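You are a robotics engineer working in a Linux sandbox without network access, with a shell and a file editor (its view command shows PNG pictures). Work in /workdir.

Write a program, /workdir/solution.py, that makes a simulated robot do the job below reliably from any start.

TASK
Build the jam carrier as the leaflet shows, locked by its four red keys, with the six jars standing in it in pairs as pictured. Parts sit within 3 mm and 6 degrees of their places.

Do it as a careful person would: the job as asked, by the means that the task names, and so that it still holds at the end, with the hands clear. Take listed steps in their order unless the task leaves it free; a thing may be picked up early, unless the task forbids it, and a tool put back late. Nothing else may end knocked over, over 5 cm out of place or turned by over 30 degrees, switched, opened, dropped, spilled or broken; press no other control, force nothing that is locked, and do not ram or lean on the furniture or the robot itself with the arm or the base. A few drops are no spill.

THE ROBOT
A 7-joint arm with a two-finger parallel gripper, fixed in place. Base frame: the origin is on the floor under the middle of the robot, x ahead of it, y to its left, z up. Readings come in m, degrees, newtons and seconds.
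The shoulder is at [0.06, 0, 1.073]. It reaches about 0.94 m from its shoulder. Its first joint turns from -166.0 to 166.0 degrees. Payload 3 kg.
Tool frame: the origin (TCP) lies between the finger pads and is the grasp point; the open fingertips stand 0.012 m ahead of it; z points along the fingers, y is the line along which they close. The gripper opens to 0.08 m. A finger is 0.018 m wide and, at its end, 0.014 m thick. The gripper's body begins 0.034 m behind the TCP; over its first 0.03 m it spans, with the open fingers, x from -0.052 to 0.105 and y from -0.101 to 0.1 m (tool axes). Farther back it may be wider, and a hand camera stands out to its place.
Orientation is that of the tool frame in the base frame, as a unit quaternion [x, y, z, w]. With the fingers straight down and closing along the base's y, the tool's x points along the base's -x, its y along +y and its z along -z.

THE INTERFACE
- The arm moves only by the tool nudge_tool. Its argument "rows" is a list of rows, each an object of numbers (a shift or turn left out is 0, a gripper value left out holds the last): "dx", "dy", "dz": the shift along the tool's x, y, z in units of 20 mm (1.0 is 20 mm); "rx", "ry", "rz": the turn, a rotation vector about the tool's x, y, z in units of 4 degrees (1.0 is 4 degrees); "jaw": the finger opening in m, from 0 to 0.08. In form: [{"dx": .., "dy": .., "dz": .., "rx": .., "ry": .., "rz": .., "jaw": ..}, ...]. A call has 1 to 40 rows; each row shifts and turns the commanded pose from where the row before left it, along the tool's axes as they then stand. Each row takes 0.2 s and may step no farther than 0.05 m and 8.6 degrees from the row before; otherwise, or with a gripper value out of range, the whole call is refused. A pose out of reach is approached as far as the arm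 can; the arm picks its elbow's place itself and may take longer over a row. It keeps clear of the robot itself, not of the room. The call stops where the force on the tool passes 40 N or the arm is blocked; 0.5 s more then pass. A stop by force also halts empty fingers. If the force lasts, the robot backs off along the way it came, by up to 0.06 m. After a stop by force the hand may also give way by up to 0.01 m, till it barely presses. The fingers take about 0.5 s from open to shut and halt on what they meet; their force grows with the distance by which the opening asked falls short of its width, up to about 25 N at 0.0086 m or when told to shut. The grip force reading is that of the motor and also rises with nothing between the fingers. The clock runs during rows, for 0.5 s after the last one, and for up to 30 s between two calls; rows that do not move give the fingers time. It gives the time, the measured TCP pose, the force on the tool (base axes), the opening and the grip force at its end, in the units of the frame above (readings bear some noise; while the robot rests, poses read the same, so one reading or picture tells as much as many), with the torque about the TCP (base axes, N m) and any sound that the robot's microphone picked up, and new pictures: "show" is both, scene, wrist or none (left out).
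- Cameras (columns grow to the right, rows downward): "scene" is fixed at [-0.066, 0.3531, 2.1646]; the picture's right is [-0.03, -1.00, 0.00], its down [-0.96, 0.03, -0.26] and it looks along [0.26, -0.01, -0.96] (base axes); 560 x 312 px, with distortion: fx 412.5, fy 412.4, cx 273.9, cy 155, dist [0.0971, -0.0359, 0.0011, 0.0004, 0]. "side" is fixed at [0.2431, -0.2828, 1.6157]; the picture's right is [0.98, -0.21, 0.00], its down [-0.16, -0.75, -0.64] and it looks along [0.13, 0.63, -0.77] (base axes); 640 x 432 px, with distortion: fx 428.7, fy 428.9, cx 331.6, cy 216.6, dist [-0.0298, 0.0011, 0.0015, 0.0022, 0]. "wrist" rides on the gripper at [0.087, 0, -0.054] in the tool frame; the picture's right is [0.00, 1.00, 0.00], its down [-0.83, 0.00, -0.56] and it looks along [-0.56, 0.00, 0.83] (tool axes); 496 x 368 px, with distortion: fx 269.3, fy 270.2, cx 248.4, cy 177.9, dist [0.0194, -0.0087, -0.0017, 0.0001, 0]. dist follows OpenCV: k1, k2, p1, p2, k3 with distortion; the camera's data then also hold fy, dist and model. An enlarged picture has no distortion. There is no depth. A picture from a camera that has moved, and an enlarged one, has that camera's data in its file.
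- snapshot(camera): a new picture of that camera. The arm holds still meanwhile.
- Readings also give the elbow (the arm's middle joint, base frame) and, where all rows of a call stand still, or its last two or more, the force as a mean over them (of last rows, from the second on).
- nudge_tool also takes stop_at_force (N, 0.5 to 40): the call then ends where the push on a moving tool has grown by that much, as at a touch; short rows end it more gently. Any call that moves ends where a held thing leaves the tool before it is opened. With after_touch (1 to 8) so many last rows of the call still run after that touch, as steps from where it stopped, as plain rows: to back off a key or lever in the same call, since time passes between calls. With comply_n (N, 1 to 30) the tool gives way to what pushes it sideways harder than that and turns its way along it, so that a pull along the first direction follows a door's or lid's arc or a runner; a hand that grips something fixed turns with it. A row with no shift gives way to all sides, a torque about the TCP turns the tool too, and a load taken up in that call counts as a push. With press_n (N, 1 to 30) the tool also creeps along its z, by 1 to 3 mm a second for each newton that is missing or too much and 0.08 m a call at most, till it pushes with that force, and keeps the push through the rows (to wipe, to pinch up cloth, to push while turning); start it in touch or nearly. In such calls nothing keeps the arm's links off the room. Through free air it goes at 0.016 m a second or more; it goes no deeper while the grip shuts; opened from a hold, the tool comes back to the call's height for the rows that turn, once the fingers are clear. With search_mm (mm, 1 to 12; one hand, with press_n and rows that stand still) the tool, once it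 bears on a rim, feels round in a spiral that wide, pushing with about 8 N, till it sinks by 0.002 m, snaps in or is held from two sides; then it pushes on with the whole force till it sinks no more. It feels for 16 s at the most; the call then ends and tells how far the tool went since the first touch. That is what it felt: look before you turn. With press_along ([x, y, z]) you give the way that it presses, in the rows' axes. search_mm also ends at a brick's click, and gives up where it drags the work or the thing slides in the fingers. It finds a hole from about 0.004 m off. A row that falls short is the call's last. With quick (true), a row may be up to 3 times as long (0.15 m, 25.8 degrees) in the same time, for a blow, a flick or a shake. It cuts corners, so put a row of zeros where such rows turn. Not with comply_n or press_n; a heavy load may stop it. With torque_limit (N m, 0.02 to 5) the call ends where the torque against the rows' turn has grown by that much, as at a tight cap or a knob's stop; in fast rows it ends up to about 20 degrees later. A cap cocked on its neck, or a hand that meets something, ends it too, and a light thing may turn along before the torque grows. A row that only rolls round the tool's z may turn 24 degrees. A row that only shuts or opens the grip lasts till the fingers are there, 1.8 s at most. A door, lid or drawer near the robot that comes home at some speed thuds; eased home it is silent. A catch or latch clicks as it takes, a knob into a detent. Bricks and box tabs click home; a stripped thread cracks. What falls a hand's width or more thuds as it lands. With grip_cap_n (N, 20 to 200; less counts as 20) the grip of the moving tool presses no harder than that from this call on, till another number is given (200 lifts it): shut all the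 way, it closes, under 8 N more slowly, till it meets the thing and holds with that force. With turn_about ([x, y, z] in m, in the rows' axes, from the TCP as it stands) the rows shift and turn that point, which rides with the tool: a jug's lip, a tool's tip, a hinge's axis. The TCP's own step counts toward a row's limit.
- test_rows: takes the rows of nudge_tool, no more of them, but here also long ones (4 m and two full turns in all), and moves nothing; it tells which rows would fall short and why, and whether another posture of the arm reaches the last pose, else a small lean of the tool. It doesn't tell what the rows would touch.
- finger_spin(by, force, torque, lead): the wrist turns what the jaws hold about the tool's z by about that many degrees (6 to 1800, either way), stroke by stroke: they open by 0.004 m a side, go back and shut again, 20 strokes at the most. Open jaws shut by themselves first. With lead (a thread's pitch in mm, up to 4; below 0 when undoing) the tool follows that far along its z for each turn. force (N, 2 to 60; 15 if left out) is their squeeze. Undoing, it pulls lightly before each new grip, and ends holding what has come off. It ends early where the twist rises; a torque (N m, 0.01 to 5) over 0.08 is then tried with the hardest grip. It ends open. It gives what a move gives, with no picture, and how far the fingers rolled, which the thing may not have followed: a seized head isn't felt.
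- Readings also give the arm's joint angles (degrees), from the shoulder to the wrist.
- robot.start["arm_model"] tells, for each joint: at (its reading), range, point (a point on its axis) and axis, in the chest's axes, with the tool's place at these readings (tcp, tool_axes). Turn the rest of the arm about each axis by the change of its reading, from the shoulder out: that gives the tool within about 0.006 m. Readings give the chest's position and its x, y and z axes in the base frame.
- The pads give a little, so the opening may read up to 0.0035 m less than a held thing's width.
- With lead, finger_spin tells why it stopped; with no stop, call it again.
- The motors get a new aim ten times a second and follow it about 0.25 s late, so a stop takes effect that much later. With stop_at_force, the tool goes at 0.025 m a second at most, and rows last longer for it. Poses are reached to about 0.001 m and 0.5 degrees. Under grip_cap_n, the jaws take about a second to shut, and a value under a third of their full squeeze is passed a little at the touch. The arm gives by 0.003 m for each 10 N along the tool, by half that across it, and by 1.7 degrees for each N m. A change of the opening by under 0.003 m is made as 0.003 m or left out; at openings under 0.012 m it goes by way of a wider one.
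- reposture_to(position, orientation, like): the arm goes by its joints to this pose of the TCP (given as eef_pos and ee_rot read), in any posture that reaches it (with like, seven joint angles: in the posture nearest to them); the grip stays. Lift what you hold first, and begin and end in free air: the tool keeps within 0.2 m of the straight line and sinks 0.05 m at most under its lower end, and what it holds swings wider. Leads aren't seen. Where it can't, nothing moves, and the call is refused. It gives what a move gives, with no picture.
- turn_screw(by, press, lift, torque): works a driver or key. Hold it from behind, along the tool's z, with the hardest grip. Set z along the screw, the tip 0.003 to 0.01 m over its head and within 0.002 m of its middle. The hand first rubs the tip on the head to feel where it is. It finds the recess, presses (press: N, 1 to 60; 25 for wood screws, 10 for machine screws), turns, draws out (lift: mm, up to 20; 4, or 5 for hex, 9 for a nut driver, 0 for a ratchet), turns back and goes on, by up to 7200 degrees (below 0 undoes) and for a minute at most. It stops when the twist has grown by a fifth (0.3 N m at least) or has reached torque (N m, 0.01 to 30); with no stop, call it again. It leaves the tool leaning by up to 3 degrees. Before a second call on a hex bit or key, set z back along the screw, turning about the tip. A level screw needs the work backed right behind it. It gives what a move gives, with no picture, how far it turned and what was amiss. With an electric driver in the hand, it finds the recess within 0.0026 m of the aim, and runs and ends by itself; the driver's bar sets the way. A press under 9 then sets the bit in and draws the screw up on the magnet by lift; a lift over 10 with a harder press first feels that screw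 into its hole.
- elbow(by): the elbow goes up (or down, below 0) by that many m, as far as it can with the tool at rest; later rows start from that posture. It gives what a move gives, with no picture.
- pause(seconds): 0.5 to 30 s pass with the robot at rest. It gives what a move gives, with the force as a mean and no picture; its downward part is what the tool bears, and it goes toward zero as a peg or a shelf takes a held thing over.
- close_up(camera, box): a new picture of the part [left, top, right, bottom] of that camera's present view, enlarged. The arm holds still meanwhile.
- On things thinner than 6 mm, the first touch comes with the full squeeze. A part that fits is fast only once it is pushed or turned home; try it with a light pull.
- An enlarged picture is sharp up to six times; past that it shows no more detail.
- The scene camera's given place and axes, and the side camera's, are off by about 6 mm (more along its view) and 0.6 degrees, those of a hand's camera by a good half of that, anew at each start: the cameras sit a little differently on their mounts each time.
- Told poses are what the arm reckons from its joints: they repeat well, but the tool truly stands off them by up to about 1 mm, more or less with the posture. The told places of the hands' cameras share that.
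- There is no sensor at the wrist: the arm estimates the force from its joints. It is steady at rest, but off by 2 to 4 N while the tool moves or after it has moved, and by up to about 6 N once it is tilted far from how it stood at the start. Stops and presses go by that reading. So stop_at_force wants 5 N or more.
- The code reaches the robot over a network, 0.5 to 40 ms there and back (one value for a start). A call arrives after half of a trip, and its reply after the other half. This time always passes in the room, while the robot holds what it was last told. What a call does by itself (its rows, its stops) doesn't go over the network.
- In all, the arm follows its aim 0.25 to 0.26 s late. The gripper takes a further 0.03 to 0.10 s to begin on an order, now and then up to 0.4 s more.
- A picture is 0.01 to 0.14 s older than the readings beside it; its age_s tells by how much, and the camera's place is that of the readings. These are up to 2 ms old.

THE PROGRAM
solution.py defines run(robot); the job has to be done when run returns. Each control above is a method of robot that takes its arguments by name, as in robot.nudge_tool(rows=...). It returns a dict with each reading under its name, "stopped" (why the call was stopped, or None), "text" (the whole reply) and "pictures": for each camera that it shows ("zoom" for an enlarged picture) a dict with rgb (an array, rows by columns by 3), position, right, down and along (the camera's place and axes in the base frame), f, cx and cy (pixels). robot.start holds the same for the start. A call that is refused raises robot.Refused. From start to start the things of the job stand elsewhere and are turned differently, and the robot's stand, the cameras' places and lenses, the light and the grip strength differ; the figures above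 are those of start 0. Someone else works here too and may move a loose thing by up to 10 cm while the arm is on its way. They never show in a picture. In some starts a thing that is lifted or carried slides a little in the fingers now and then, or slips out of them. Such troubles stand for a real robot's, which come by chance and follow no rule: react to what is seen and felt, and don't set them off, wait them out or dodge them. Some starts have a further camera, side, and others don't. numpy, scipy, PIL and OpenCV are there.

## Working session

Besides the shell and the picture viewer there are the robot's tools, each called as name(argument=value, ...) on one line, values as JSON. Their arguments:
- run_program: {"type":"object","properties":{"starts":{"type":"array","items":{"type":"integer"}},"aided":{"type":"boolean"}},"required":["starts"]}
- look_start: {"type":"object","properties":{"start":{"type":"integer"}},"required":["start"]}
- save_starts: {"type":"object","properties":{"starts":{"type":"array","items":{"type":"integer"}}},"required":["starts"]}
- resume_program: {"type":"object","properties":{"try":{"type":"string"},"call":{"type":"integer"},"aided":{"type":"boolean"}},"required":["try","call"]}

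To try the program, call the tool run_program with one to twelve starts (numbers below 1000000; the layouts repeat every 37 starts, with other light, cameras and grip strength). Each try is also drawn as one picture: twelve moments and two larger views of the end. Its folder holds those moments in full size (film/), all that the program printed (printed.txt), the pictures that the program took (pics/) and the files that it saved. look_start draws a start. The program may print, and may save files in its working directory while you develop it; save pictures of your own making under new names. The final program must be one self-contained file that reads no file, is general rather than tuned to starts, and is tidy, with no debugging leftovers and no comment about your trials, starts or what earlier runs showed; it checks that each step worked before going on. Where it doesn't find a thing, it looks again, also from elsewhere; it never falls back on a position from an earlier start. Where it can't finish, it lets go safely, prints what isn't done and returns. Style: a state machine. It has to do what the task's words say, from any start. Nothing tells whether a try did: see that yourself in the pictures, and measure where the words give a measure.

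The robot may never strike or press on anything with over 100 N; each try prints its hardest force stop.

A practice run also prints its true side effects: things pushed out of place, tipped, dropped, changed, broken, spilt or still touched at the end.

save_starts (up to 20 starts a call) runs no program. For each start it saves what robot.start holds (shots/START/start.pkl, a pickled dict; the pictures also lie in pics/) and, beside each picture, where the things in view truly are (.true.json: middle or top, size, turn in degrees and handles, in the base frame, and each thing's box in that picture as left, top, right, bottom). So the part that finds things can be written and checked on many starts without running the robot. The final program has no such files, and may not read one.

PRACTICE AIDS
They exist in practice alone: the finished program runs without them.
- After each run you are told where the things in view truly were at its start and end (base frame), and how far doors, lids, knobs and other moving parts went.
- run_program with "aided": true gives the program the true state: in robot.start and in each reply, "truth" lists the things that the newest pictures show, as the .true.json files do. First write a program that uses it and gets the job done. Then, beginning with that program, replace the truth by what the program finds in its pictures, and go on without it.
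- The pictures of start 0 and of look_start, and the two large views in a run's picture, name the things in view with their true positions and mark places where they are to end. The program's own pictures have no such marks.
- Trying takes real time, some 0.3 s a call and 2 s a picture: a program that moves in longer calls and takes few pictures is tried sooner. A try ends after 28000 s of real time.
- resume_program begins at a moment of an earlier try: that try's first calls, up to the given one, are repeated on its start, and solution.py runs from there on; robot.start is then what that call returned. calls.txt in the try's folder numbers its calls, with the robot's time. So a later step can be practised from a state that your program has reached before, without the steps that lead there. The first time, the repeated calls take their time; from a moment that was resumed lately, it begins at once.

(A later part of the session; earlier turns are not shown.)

View /workdir/pics/m.png

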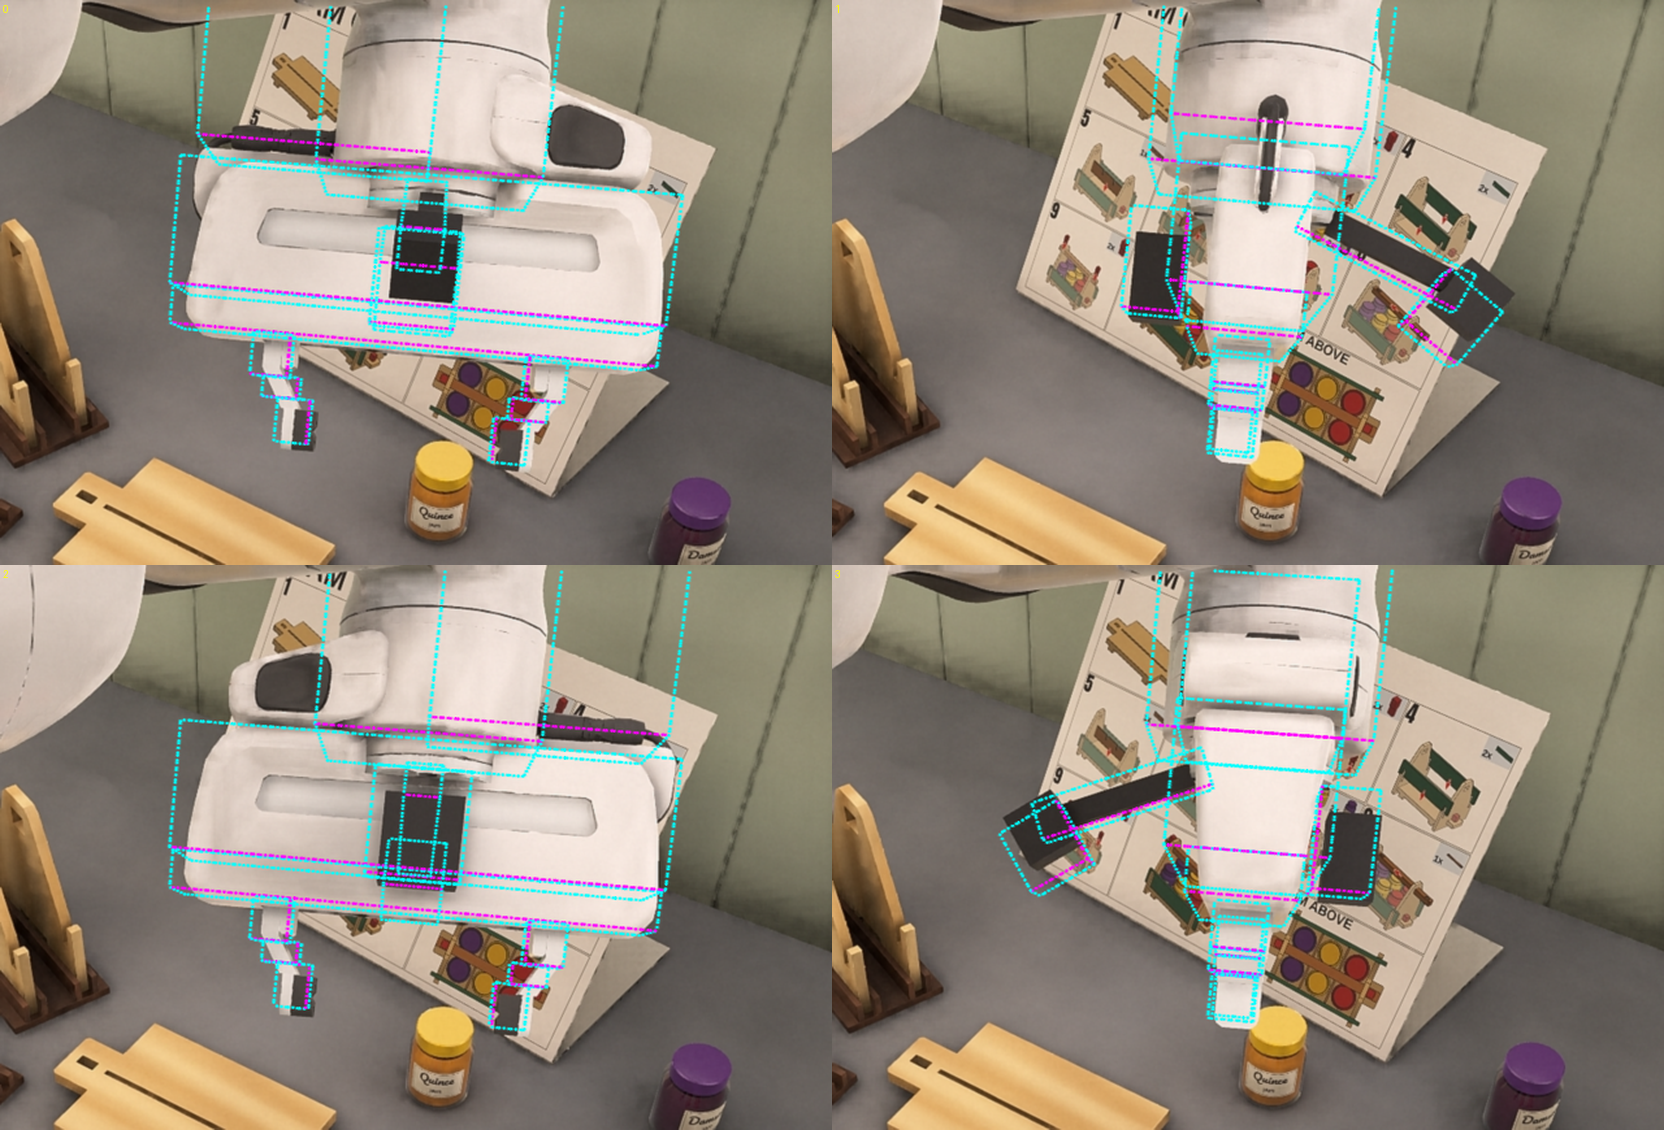

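```bash
cd /workdir && ls src exp tools && wc -l src/* && cat src/a_geometry.py
```

```text
exp:
W.pkl
e1.py
e2.py
e3.py
e4.py
e5.py
lib0.py
mounts.pkl

src:
a_geometry.py
b_vision.py
c_arm.py

tools:
dev.py
mont.py
rect.py
  254 src/a_geometry.py
  337 src/b_vision.py
  195 src/c_arm.py
  786 total
"""Builds the jam carrier. Lengths are in mm, angles in degrees, poses are 4 x 4 matrices."""
import itertools

import cv2
import numpy as np
from scipy.spatial import cKDTree
from scipy.spatial.transform import Rotation

X, Y, Z = np.eye(3)


# ---------------------------------------------------------------- poses

def pose(rotation=None, position=(0, 0, 0)):
    T = np.eye(4)
    if rotation is not None:
        T[:3, :3] = rotation
    T[:3, 3] = position
    return T


def shift(x=0.0, y=0.0, z=0.0):
    return pose(None, (x, y, z))


def spin(axis, angle):
    return pose(Rotation.from_rotvec(np.radians(angle) * np.asarray(axis, float)).as_matrix())


def inv(T):
    return pose(T[:3, :3].T, -T[:3, :3].T @ T[:3, 3])


def apply(T, points):
    return np.asarray(points, float) @ T[:3, :3].T + T[:3, 3]


def motion(six):
    """The pose of a shift and a rotation vector."""
    return pose(Rotation.from_rotvec(np.radians(six[3:])).as_matrix(), six[:3])


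def six_of(T):
    return np.r_[T[:3, 3], np.degrees(Rotation.from_matrix(T[:3, :3]).as_rotvec())]


def apart(A, B):
    """The distance and the angle between two poses."""
    d = six_of(inv(A) @ B)
    return np.linalg.norm(d[:3]), np.linalg.norm(d[3:])


def between(A, B, share):
    return A @ motion(six_of(inv(A) @ B) * share)


def shifted(T, vector):
    return pose(T[:3, :3], T[:3, 3] + vector)


def unit(v):
    return v / np.maximum(np.linalg.norm(v, axis=-1, keepdims=True), 1e-9)


def heading(v):
    return np.degrees(np.arctan2(v[1], v[0]))


def level(angle):
    return np.array([np.cos(np.radians(angle)), np.sin(np.radians(angle)), 0.0])


def wrap(angle, period=360.0):
    return (angle + period / 2) % period - period / 2


# ---------------------------------------------------------------- shapes

class Prism:
    """An outline with holes, drawn in two of the axes and pushed out along the third."""

    def __init__(self, axes, span, outline, *holes, round_=False):
        self.axes = ['xyz'.index(a) for a in axes]
        self.low, self.high = span
        self.round = round_
        loops = [self._wound(outline, 1)] + [self._wound(h, -1) for h in holes]
        self.a = np.vstack(loops)
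        self.outer = slice(len(loops[0]))
        starts = np.cumsum([0] + [len(loop) for loop in loops])
        self.following = np.concatenate([np.roll(np.arange(a, b), -1) for a, b in zip(starts, starts[1:])])
        self.b = self.a[self.following]
        self.normal = unit((self.b - self.a)[:, ::-1] * (1, -1))
        self.normal_before = self.normal[np.argsort(self.following)]
        self.corners = np.vstack([self.lift(self.a, self.low), self.lift(self.a, self.high)])

    @staticmethod
    def _wound(loop, sense):
        p = np.array(loop, float)
        area = np.sum(p[:, 0] * np.roll(p[:, 1], -1) - p[:, 1] * np.roll(p[:, 0], -1))
        return p if area * sense > 0 else p[::-1]

    def lift(self, flat, height):
        out = np.empty((len(flat), 3))
        out[:, self.axes[:2]] = flat
        out[:, self.axes[2]] = height
        return out

    def covers(self, flat):
        u, v = flat[:, :1], flat[:, 1:]
        (au, av), (bu, bv) = self.a.T, self.b.T
        spans = (av > v) != (bv > v)
        return (spans & (u < au + (v - av) * (bu - au) / np.where(bv == av, 1, bv - av))).sum(1) % 2 == 1

    def hides(self, points, eye):
        """For each point, whether its line to the eye passes through the prism."""
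        p = points[:, self.axes]
        d = eye[self.axes] - p
        w = np.where(np.abs(d[:, 2]) < 1e-9, 1e-9, d[:, 2])
        ends = np.clip(np.sort(np.c_[self.low - p[:, 2], self.high - p[:, 2]] / w[:, None], 1), 0, 1)
        s, e = p[:, :2] + d[:, :2] * ends[:, :1], p[:, :2] + d[:, :2] * ends[:, 1:]
        near = (ends[:, 1] > ends[:, 0]) & (np.maximum(s, e) > self.a.min(0)).all(1) \
            & (np.minimum(s, e) < self.a.max(0)).all(1)
        s, e = s[near, None], e[near, None]

        def side(a, b, c):
            return (b[..., 0] - a[..., 0]) * (c[..., 1] - a[..., 1]) > (b[..., 1] - a[..., 1]) * (c[..., 0] - a[..., 0])

        cut = (side(s, e, self.a) != side(s, e, self.b)) & (side(self.a, self.b, s) != side(self.a, self.b, e))
        near[near] = cut.any(1) | self.covers(s[:, 0])
        return near

    def edges(self):
        """Each edge as its ends, the normals of its two faces and whether it only shows in outline."""
        out = []
        walls, before = self.lift(self.normal, 0), self.lift(self.normal_before, 0)
        for height, sense in ((self.low, -1), (self.high, 1)):
            cap = np.eye(3)[self.axes[2]] * sense
            out += [(a, b, n, cap, False) for a, b, n in zip(self.lift(self.a, height), self.lift(self.b, height), walls)]
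        return out + [(a, b, n, m, self.round)
                      for a, b, n, m in zip(self.lift(self.a, self.low), self.lift(self.a, self.high), walls, before)]

    def skin(self, step):
        """Points spread evenly over the surface, each with its normal."""
        def spread(length):
            count = max(1, int(round(length / step)))
            return (np.arange(count) + 0.5) / count

        rim = np.vstack([[np.r_[a + share * (b - a), n] for share in spread(np.linalg.norm(b - a))]
                         for a, b, n in zip(self.a, self.b, self.normal)])
        low, size = self.a.min(0), np.ptp(self.a, axis=0)
        face = low + size * np.array(list(itertools.product(*map(spread, size))))
        face = face[self.covers(face)]
        heights = self.low + (self.high - self.low) * spread(self.high - self.low)
        return np.vstack([np.c_[self.lift(rim[:, :2], h), self.lift(rim[:, 2:], 0)] for h in heights]
                         + [np.c_[self.lift(face, h), self.lift(0 * face, s)] for h, s in ((self.low, -1), (self.high, 1))])


class Shape:
    """A rigid body made of prisms, with points along its edges and over its surface."""

    def __init__(self, *prisms, step=6.0):
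        self.prisms = prisms
        self.pitch = step / 6
        self.corners = np.vstack([p.corners for p in prisms])
        self.low, self.high = self.corners.min(0), self.corners.max(0)
        self.middle = (self.low + self.high) / 2
        self.radius = np.linalg.norm(self.high - self.low) / 2
        self.skin, self.normals = np.hsplit(np.vstack([p.skin(step) for p in prisms]), 2)
        rows = []
        for a, b, n, m, smooth in [e for p in prisms for e in p.edges()]:
            count = max(1, int(round(np.linalg.norm(b - a) / self.pitch)))
            points = a + (b - a) * ((np.arange(count) + 0.5) / count)[:, None]
            rows.append(np.c_[points, np.tile(np.r_[unit(b - a), n, m, smooth], (count, 1))])
        rows = np.vstack(rows)
        free = np.ones(len(rows), bool)
        for p in prisms if len(prisms) > 1 else ():
            for out, back in ((6, 9), (9, 6)):
                q = (rows[:, :3] + 0.3 * rows[:, out:out + 3] - 0.1 * rows[:, back:back + 3])[:, p.axes]
                free &= ~((q[:, 2] > p.low) & (q[:, 2] < p.high) & p.covers(q[:, :2]))
        self.rim = rows[free]
        self.cloud = np.vstack([p.skin(0.6 * step)[:, :3] for p in prisms] + [self.corners, self.rim[::3, :3]])

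    def hides(self, points, eye):
        hidden = np.zeros(len(points), bool)
        ray = unit(points - eye)
        near = np.linalg.norm(np.cross(ray, self.middle - eye), axis=1) < self.radius
        if near.any():
            hidden[near] = np.any([p.hides(points[near], eye) for p in self.prisms], 0)
        return hidden


def rectangle(u0, u1, v0, v1):
    return [(u0, v0), (u1, v0), (u1, v1), (u0, v1)]


def box(x0, x1, y0, y1, z0, z1):
    return Prism('xyz', (z0, z1), rectangle(x0, x1, y0, y1))


def drum(radius, z0, z1):
    return Prism('xyz', (z0, z1), [radius * level(a)[:2] for a in range(0, 360, 15)], round_=True)


def mirrored(half):
    """An outline from its half on the positive side of the first axis."""
    return half + [(-u, v) for u, v in half[::-1]]


def fourfold(quarter):
    return mirrored([(u, -v) for u, v in quarter] + quarter[::-1])


def slot(middle, half, mouth, depth):
    """A slot with chamfers in an outline that runs along the first axis; depth is signed."""
    chamfer = np.sign(depth) * 2
    return [(middle - half - 2, mouth), (middle - half, mouth + chamfer), (middle - half, mouth + depth),
            (middle + half, mouth + depth), (middle + half, mouth + chamfer), (middle + half + 2, mouth)]


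KEY_HOLES = [rectangle(100, 117, -4.5, 4.5), rectangle(-117, -100, -4.5, 4.5)]
FLOOR_OUTLINE = fourfold([(90, 68), (90, 24), (124, 24), (127, 21)])
FLOOR = Shape(Prism('xyz', (12, 24), FLOOR_OUTLINE, rectangle(-90, 90, -2.5, 2.5), *KEY_HOLES))
END_OUTLINE = mirrored([(78, 0), (78, 70), (70.5, 70), (68.5, 68), (68.5, 45.5), (59.5, 45.5), (59.5, 65.5),
                        (23.5, 152), (15.5, 159)])
END = Shape(Prism('xzy', (-5, 5), END_OUTLINE, rectangle(-24.5, 24.5, 11.5, 24.5), rectangle(-10.5, 10.5, 127.5, 144.5)))
RACKED_ENDS = Shape(*[Prism('xzy', (y - 5, y + 5), [(u, max(v + 8, 29)) for u, v in END_OUTLINE]) for y in (-25, 25)])
SIDE = Shape(Prism('xzy', (-4, 4), mirrored(slot(95.25, 5.75, 0, 22.5) + [(113, 0), (113, 46)])))
RACKED_SIDES = Shape(box(-113, 113, 16, 24, 22, 54), box(-113, 113, 56, 64, 22, 54))
LONG = Shape(Prism('xzy', (-2, 2), mirrored([(87, 0), (89, 2), (89, 42)] + slot(30.4, 2.5, 42, -18.25)[::-1])))
SHORT = Shape(Prism('xzy', (-2, 2), slot(0, 2.5, 0, 18.25) + [(59, 0), (59, 36), (-59, 36), (-59, 0)]))
BAR = Shape(Prism('xyz', (0, 16), fourfold([(124, 10), (127, 7)]), *KEY_HOLES))
KEY = Shape(Prism('yzx', (-8, 8), mirrored([(4, 0), (4, 20), (8, 20), (8, 38)])), step=4.0)
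JAR = Shape(drum(26, 0, 58), drum(23, 58, 74))
LID = Shape(drum(23, 60, 74))


def rack(length, width, top, rows):
    rails = [[(y + s * (half + 6), 8), (y + s * (half + 6), top), (y + s * half, top), (y + s * half, 8)][::-s]
             for y, half in rows for s in (-1, 1)]
    return Shape(Prism('yzx', (-length, length), [(width, 8), (width, 0), (-width, 0), (-width, 8)] + sum(rails, [])))


END_RACK = rack(84, 46, 29, [(-25, 5.5), (25, 5.5)])
SIDE_RACK = rack(130, 82, 22, [(-60, 2.5), (-20, 2.5), (20, 4.5), (60, 4.5)])
BLOCK_HOLES = (-75, -25, 25, 75)
BLOCK = Shape(Prism('xyz', (0, 24), rectangle(-100, 100, -22, 22),
                    *[rectangle(x - 8.5, x + 8.5, -4.5, 4.5) for x in BLOCK_HOLES]))
LEAFLET = Shape(Prism('yzx', (-210, 210), [(0, 3), (149, 260), (152, 258), (3, 1)]), step=12.0)
FINGER = Shape(Prism('yzx', (-9.5, 9.5), [(-0.5, 10), (14.5, 10), (15, -6), (27, -22), (27, -36), (14, -36), (14, -22),
                                          (6, -7), (-0.5, -7)]))


def fingers(tool, gap):
    return [(FINGER, tool @ spin(Z, a) @ shift(0, gap / 2, 0)) for a in (0, 180)]
```

```bash
cd /workdir && cat src/b_vision.py
```

```text
# ---------------------------------------------------------------- pictures

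# Ranges of hue (degrees) and saturation in the plane of log(red / green) and log(blue / green), the table being grey.
HUES = dict(wood=[(-81, -47, 0.2, 0.9)], brown=[(-52, -22, 0.17, 0.7)], green=[(-168, -124, 0.22, 9)],
            red=[(-14, 10, 0.45, 9)], purple=[(30, 74, 0.22, 9)], yellow=[(-98, -73, 0.36, 9), (-80, -50, 0.8, 9)])


def ramp(value, width):
    return np.clip(0.5 + value / width, 0, 1)


class Picture:
    """A picture without distortion, with the camera's pose and the hand's parts that are in front."""

    def __init__(self, data, tool, mount, in_front=(), grey=(0, 0)):
        rgb = np.ascontiguousarray(data['rgb'])
        self.f = np.array([data['f'], data.get('fy', data['f'])], float)
        self.c = np.array([data['cx'], data['cy']], float)
        self.size = np.array(rgb.shape[1::-1])
        if np.any(data.get('dist', 0)):
            K = np.array([[self.f[0], 0, self.c[0]], [0, self.f[1], self.c[1]], [0, 0, 1]])
            maps = cv2.initUndistortRectifyMap(K, np.array(data['dist'], float), None, K, rgb.shape[1::-1], cv2.CV_32F)
            rgb = cv2.remap(rgb, *maps, cv2.INTER_CUBIC, borderMode=cv2.BORDER_REPLICATE)
        self.rgb = cv2.GaussianBlur(rgb.astype(np.float32), (0, 0), 0.6)
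        self.tool, self.camera = tool, tool @ mount
        self.in_front, self.grey = list(in_front), grey
        self.maps = {}

    def project(self, points):
        v = (points - self.camera[:3, 3]) @ self.camera[:3, :3]
        return v[..., :2] / np.maximum(v[..., 2:], 1.0) * self.f + self.c

    def shows(self, pixels, border=2):
        return ((pixels > border) & (pixels < self.size - 1 - border)).all(-1)

    def ray(self, pixels):
        return unit(np.concatenate([(pixels - self.c) / self.f, np.ones(np.shape(pixels)[:-1] + (1,))], -1)
                    @ self.camera[:3, :3].T)

    def chroma(self):
        light = np.log(cv2.GaussianBlur(self.rgb, (0, 0), 0.6).clip(0) + 6)
        return light[..., [0, 2]] - light[..., [1]] - np.float32(self.grey)

    def colour(self, name):
        """How much each pixel is of that colour, from 0 to 1."""
        if name not in self.maps:
            chroma = self.chroma()
            hue, saturation = heading(chroma.transpose(2, 0, 1)), np.linalg.norm(chroma, axis=2)
            light = self.rgb.max(2)
            if name == 'paper':
                share = ramp(0.2 - saturation, 0.08) * ramp(light / np.median(light[saturation < 0.1]) - 1.17, 0.12)
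            else:
                share = np.max([ramp(np.minimum(hue - low, high - hue), 6)
                                * ramp(np.minimum(saturation - least, most - saturation), 0.1)
                                for low, high, least, most in HUES[name]], 0)
            self.maps[name] = share.astype(np.float32)
        return self.maps[name]

    def silhouette(self, bodies, grow=0):
        mask = np.zeros(self.size[::-1], np.uint8)
        for shape, T in bodies:
            for prism in shape.prisms:
                low, high = (self.project(apply(T, prism.lift(prism.a, h))) for h in (prism.low, prism.high))
                ahead = prism.following
                faces = [low[prism.outer], high[prism.outer]] + list(np.stack([low, low[ahead], high[ahead], high], 1))
                for face in faces:
                    cv2.fillPoly(mask, [np.clip(face * 8, -8e4, 8e4).astype(np.int32)], 1, shift=3)
        return cv2.dilate(mask, np.ones((2 * grow + 1,) * 2, np.uint8)) > 0

    def edge_distance(self, colour):
        """For each of eight directions, how many pixels it is to the nearest such edge beside that colour."""
        if ('edges', colour) not in self.maps:
            light = np.log(cv2.GaussianBlur(self.rgb, (0, 0), 0.8).clip(0) + 25) * 1000
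            gu, gv = cv2.Sobel(light, -1, 1, 0), cv2.Sobel(light, -1, 0, 1)
            best = np.hypot(gu, gv).argmax(2)[..., None]
            gu, gv = (np.take_along_axis(g, best, 2)[..., 0] for g in (gu, gv))
            edge = cv2.Canny(gu.astype(np.int16), gv.astype(np.int16), 130, 260, L2gradient=True) > 0
            if colour is not None:
                edge &= cv2.dilate(self.colour(colour), np.ones((5, 5))) > 0.4
            turn = np.degrees(np.arctan2(gv, gu))
            self.maps['edges', colour] = np.stack([
                cv2.distanceTransform((~(edge & (np.abs(wrap(turn - 22.5 * k, 180)) < 26))).astype(np.uint8),
                                      cv2.DIST_L2, 3) for k in range(8)])
        return self.maps['edges', colour]

    def hidden(self, points, bodies):
        eye = self.camera[:3, 3]
        hidden = np.zeros(len(points), bool)
        for shape, T in bodies:
            back = inv(T)
            hidden |= shape.hides(apply(back, points), apply(back, eye))
        return hidden


def sample(image, pixels):
    flat = pixels.reshape(-1, 2).astype(np.float32)
    padded = np.resize(flat, (-(-len(flat) // 1000), 1000, 2))
    values = cv2.remap(image, padded, None, cv2.INTER_LINEAR, borderMode=cv2.BORDER_REPLICATE)
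    return values.reshape((-1,) + image.shape[2:])[:len(flat)].reshape(pixels.shape[:-1] + image.shape[2:])


class Edges:
    """The points on a shape's edges that a picture should show."""

    def __init__(self, picture, shape, T, others=(), spacing=4.0):
        self.picture = picture
        eye = apply(inv(T), picture.camera[:3, 3])
        rim = shape.rim
        view = unit(eye - rim[:, :3])
        first, second = (view * rim[:, 6:9]).sum(1), (view * rim[:, 9:12]).sum(1)
        outline = (first > 0) != (second > 0)
        keep = outline | ((first > 0) & (second > 0) & (rim[:, 12] == 0))
        keep &= picture.shows(picture.project(apply(T, rim[:, :3])), 4)
        rim, outline = rim[keep], outline[keep]
        points = apply(T, rim[:, :3])
        step = picture.project(apply(T, rim[:, :3] + rim[:, 3:6] * shape.pitch)) - picture.project(points)
        run = np.floor(np.cumsum(np.minimum(np.linalg.norm(step, axis=1), spacing)) / spacing)
        keep = np.diff(run, prepend=-1) > 0
        keep[keep] = ~shape.hides(rim[keep, :3] + 0.2 * (rim[keep, 6:9] + rim[keep, 9:12]), eye)
        rim, outline, points, step = rim[keep], outline[keep], points[keep], step[keep]
        pixels = picture.project(points)
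        normal = unit(step[:, ::-1] * (1, -1))
        outward = picture.project(apply(T, rim[:, :3] + rim[:, 6:9] + rim[:, 9:12])) - pixels
        normal *= np.where((normal * outward).sum(1) < 0, -1, 1)[:, None]
        depth = np.linalg.norm(points - picture.camera[:3, 3], axis=1)
        keep = np.ones(len(points), bool)
        for side in (-2.5, 2.5):
            beside = picture.camera[:3, 3] + picture.ray(pixels + side * normal) * (depth - 1.5)[:, None]
            keep &= ~picture.hidden(beside, list(others) + picture.in_front)
        self.local, self.outline = rim[keep, :3], outline[keep]
        self.pixels, self.normal, self.scale = pixels[keep], normal[keep], picture.f[0] / depth[keep]
        self.count = int(keep.sum())

    def read(self, colour=None, reach=2.0):
        """Reads the contrast along a short line across each point."""
        half = int(np.clip(reach * np.median(self.scale), 4, 30))
        self.offsets = np.arange(-half - 1, half + 1.1, 0.5)
        line = self.pixels[:, None] + self.normal[:, None] * self.offsets[:, None]
        along = self.normal[:, None, ::-1] * (1, -1)
        profile = sum(sample(self.picture.rgb, line + k * along) for k in (-1.2, 0, 1.2)) / 3
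        self.change = change = np.linalg.norm(profile[:, 4:] - profile[:, :-4], axis=2)
        contrast = change / (np.linalg.norm(profile[:, 4:] + profile[:, :-4], axis=2) / 2 + 40)
        self.offsets, line = self.offsets[2:-2], line[:, 2:-2]
        self.strength = contrast ** 2 / (contrast ** 2 + 0.06 ** 2) * self.picture.shows(line)
        if colour is not None:
            own = self.picture.colour(colour)
            self.strength *= 0.25 + 0.75 * np.maximum(sample(own, line - 1.5 * self.normal[:, None]),
                                                      sample(own, line - 3.0 * self.normal[:, None]))
        self.strength[:, [0, -1]] = 0
        self.strength[:, 1:-1] *= (change[:, 1:-1] >= change[:, :-2]) & (change[:, 1:-1] > change[:, 2:])
        return self

    def predicted(self, T):
        return ((self.picture.project(apply(T, self.local)) - self.pixels) * self.normal).sum(1)

    def match(self, predicted, spread):
        """The offset of the likeliest edge near each predicted offset, and how much it counts."""
        miss = (self.offsets - predicted[:, None]) / (spread * np.hypot(self.scale, 1.5))[:, None]
        merit = self.strength * np.exp(-0.5 * miss ** 2)
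        rows, best = np.arange(self.count), np.clip(merit.argmax(1), 1, len(self.offsets) - 2)
        a, b, c = (self.change[rows, best + k] for k in (-1, 0, 1))
        return self.offsets[best] + 0.25 * np.clip((a - c) / np.minimum(a - 2 * b + c, -1e-6), -1, 1), merit[rows, best]

    def nearness(self, poses, colour, blur):
        """For each pose, how well the points lie on like edges of the picture."""
        pixels = self.picture.project(self.local @ poses[:, :3, :3].transpose(0, 2, 1) + poses[:, None, :3, 3])
        u, v = np.clip(pixels + 0.5, 0, self.picture.size - 1).astype(int).transpose(2, 0, 1)
        direction = np.round(heading(self.normal.T) / 22.5).astype(int) % 8
        distance = self.picture.edge_distance(colour)[direction, v, u] / np.hypot(blur * self.scale, 0.9)
        return (np.exp(-0.5 * distance ** 2) * np.where(self.outline, 1.0, 0.5)).sum(1)


def slopes(predict, size=6):
    base = predict(np.zeros(size))
    return base, np.stack([(predict(0.01 * e) - base) / 0.01 for e in np.eye(size)], 1)


class Fit:
    """A shape's pose from its edges in some pictures.

    The first guess is trusted to within `slack`: three shifts and three turns in the axes of `frame`.
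    `support` tells what share of the outline was found, `doubt` how uncertain the pose still is.
    """

    def __init__(self, shape, guess, pictures, slack, frame=None, others=(), colour=None):
        self.shape, self.pictures, self.others, self.colour = shape, pictures, others, colour
        self.frame = guess @ shift(*shape.middle) if frame is None else frame
        self.within = inv(self.frame) @ guess
        self.slack = np.array(slack, float)
        self.six = np.zeros(6)
        self.support, self.seen, self.doubt = 0.0, 0, self.slack
        self._scan()
        for spreads in ((1.0, 0.8, 0.6), (0.6, 0.45, 0.45)):
            edges = [e.read(colour) for e in self._edges(4.0)]
            for spread in spreads if edges else ():
                self._refine(edges, spread)

    @property
    def pose(self):
        return self._at(self.six)

    def _at(self, six):
        return self.frame @ motion(six) @ self.within

    def _edges(self, spacing):
        edges = [Edges(p, self.shape, self.pose, self.others, spacing) for p in self.pictures]
        return [e for e in edges if e.count > 3]

    def _scan(self):
        """Tries many poses within the slack, in ever smaller clouds round the best."""
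        random = np.random.default_rng(0)
        lever = np.r_[1, 1, 1, np.full(3, np.radians(self.shape.radius))]
        width = np.max(self.slack * lever)
        leaders = np.zeros((1, 6))
        while width > 0.6:
            edges = self._edges(4.0)
            total = sum(e.count for e in edges)
            if not edges:
                return
            if total > 240:
                edges = self._edges(total / 50)
            count = 2000 if len(leaders) == 1 else 900
            cloud = random.normal(size=(count, 6)) * np.minimum(self.slack, width / lever)
            trials = np.vstack([leaders, np.resize(leaders, (count, 6)) + cloud])
            width /= 3
            poses = np.tile(np.eye(4), (len(trials), 1, 1))
            poses[:, :3, :3] = Rotation.from_rotvec(np.radians(trials[:, 3:])).as_matrix()
            poses[:, :3, 3] = trials[:, :3]
            poses = self.frame @ poses @ self.within
            score = sum(e.nearness(poses, self.colour, width) for e in edges) / sum(e.count for e in edges)
            leaders = trials[np.argsort(0.004 * ((trials / self.slack) ** 2).sum(1) - score)[:20]]
            self.six = leaders[0]

    def _refine(self, edges, spread):
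        H, g = np.diag(self.slack ** -2.0), -self.six / self.slack ** 2
        merits = []
        for e in edges:
            predicted, J = slopes(lambda d: e.predicted(self._at(self.six + d)))
            found, merit = e.match(predicted, spread)
            weight = merit / (0.8 ** 2 + (0.5 * e.scale) ** 2)
            H, g = H + J.T @ (J * weight[:, None]), g + J.T @ (weight * (found - predicted))
            merits.append(merit[e.outline])
        self.six = self.six + np.linalg.solve(H, g)
        merits = np.concatenate(merits)
        self.support, self.seen = merits.sum() / max(len(merits), 1), len(merits)
        self.doubt = np.sqrt(np.diag(np.linalg.inv(H)))


class Search:
    """Looks for a shape of some colour anywhere on a round patch of the table.

    `known` lists the things found so far as shape, pose and colour: what they cover tells nothing.
    """

    def __init__(self, pictures, colour, known, middle, radius):
        self.pictures, self.colour, self.middle, self.radius = pictures, colour, np.asarray(middle, float), radius
        self.known = [(shape, T) for shape, T, _ in known]
        self.random = np.random.default_rng(0)
        self.evidence = []
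        for p in pictures:
            own = p.colour(colour)
            blind = p.silhouette(p.in_front + [(s, T) for s, T, c in known if c == colour], 2)
            blind |= p.silhouette(self.known) & (own < 0.5)
            blind[[0, -1]] = blind[:, [0, -1]] = True
            self.evidence.append((2 * own - 1) * ~blind)

    def _seeds(self, height):
        """Places where the colour shows, taking it to be at that height."""
        places = []
        for p, evidence in zip(self.pictures, self.evidence):
            rays = p.ray(np.argwhere(evidence > 0.3)[:, ::-1])
            rays = rays[rays[:, 2] < -0.05]
            places.append(p.camera[:2, 3] + rays[:, :2] * (self.middle[2] + height - p.camera[2, 3]) / rays[:, 2:])
        places = np.vstack(places)
        return places[np.linalg.norm(places - self.middle[:2], axis=1) < self.radius]

    def _overlap(self, points, normals, trials):
        """For each trial (x, y, yaw): the area in the colour less the area outside it."""
        turns = Rotation.from_euler('z', trials[:, 2], degrees=True).as_matrix().transpose(0, 2, 1).astype(np.float32)
        places = np.c_[trials[:, :2], np.full(len(trials), self.middle[2])].astype(np.float32)
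        points, normals = points.astype(np.float32) @ turns + places[:, None], normals.astype(np.float32) @ turns
        score = np.zeros(len(trials))
        for p, evidence in zip(self.pictures, self.evidence):
            facing = (normals @ unit(p.camera[:3, 3] - places)[..., None])[..., 0].clip(0)
            score += (sample(evidence, p.project(points)) * facing).sum(1)
        return np.where(np.linalg.norm(trials[:, :2] - self.middle[:2], axis=1) < self.radius, score, -np.inf)

    def guesses(self, shape, rest, period, most):
        """The likeliest poses of the shape resting so."""
        rest = shift(*-apply(rest, shape.middle)[:2]) @ rest
        chosen = self.random.permutation(len(shape.skin))[:150]
        points, normals = apply(rest, shape.skin[chosen]), shape.normals[chosen] @ rest[:3, :3].T
        seeds = self._seeds(points[:, 2].mean())
        if not len(seeds):
            return []
        trials = np.c_[self.random.choice(seeds, 1500), self.random.uniform(0, period, 1500)]
        for width in shape.radius * np.array([0.3, 0.15, 0.08, 0.04, 0.02]):
            score = self._overlap(points, normals, trials)
            leaders = self._distinct(trials, score, 0.8 * width, shape.radius, period, 6 * most + 6)
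            if not len(leaders):
                return []
            cloud = self.random.normal(size=(500, 3)) * (width, width, np.degrees(width / shape.radius))
            trials = np.vstack([leaders, np.resize(leaders, (500, 3)) + cloud * self.random.uniform(0.2, 1, (500, 1))])
        leaders = self._distinct(trials, self._overlap(points, normals, trials), 0.3 * shape.radius, shape.radius, period, most)
        return [shift(x, y, self.middle[2]) @ spin(Z, yaw) @ rest for x, y, yaw in leaders]

    @staticmethod
    def _distinct(trials, score, gap, lever, period, most):
        score, best = score.copy(), []
        while len(best) < most and score.max() > -np.inf:
            best.append(trials[score.argmax()])
            d = trials - best[-1]
            score[np.hypot(np.hypot(d[:, 0], d[:, 1]), np.radians(wrap(d[:, 2], period)) * lever) < gap] = -np.inf
        return np.array(best)

    def fill(self, shape, T):
        """How well the colour fills the shape's picture and ends at its outline."""
        inside, outside = [], []
        for p, evidence in zip(self.pictures, self.evidence):
            mask = p.silhouette([(shape, T)]).astype(np.uint8)
            inside.append(evidence[cv2.erode(mask, np.ones((3, 3))) > 0])
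            outside.append(evidence[cv2.dilate(mask, np.ones((9, 9))) > cv2.dilate(mask, np.ones((3, 3)))])
        inside, outside = np.concatenate(inside), np.concatenate(outside)
        return (inside > 0).sum() / ((inside != 0).sum() + 20) - (outside > 0).sum() / ((outside != 0).sum() + 20)

    def best(self, shape, rests=(np.eye(4),), period=180, most=3):
        """Fits of the likeliest poses, the best first; each has a `merit` from 0 to 1."""
        loose = 2 + 0.04 * shape.radius
        slack = (loose, loose, 0.5, 0.2, 0.2, min(np.degrees(loose / shape.radius), 8))
        fits = []
        for guess in [g for rest in rests for g in self.guesses(shape, rest, period, most)]:
            fit = Fit(shape, guess, self.pictures, slack, shift(*apply(guess, shape.middle)), self.known, self.colour)
            fit.merit = (fit.support + self.fill(shape, fit.pose)) / 2
            fits.append(fit)
        return sorted(fits, key=lambda f: -f.merit)
```

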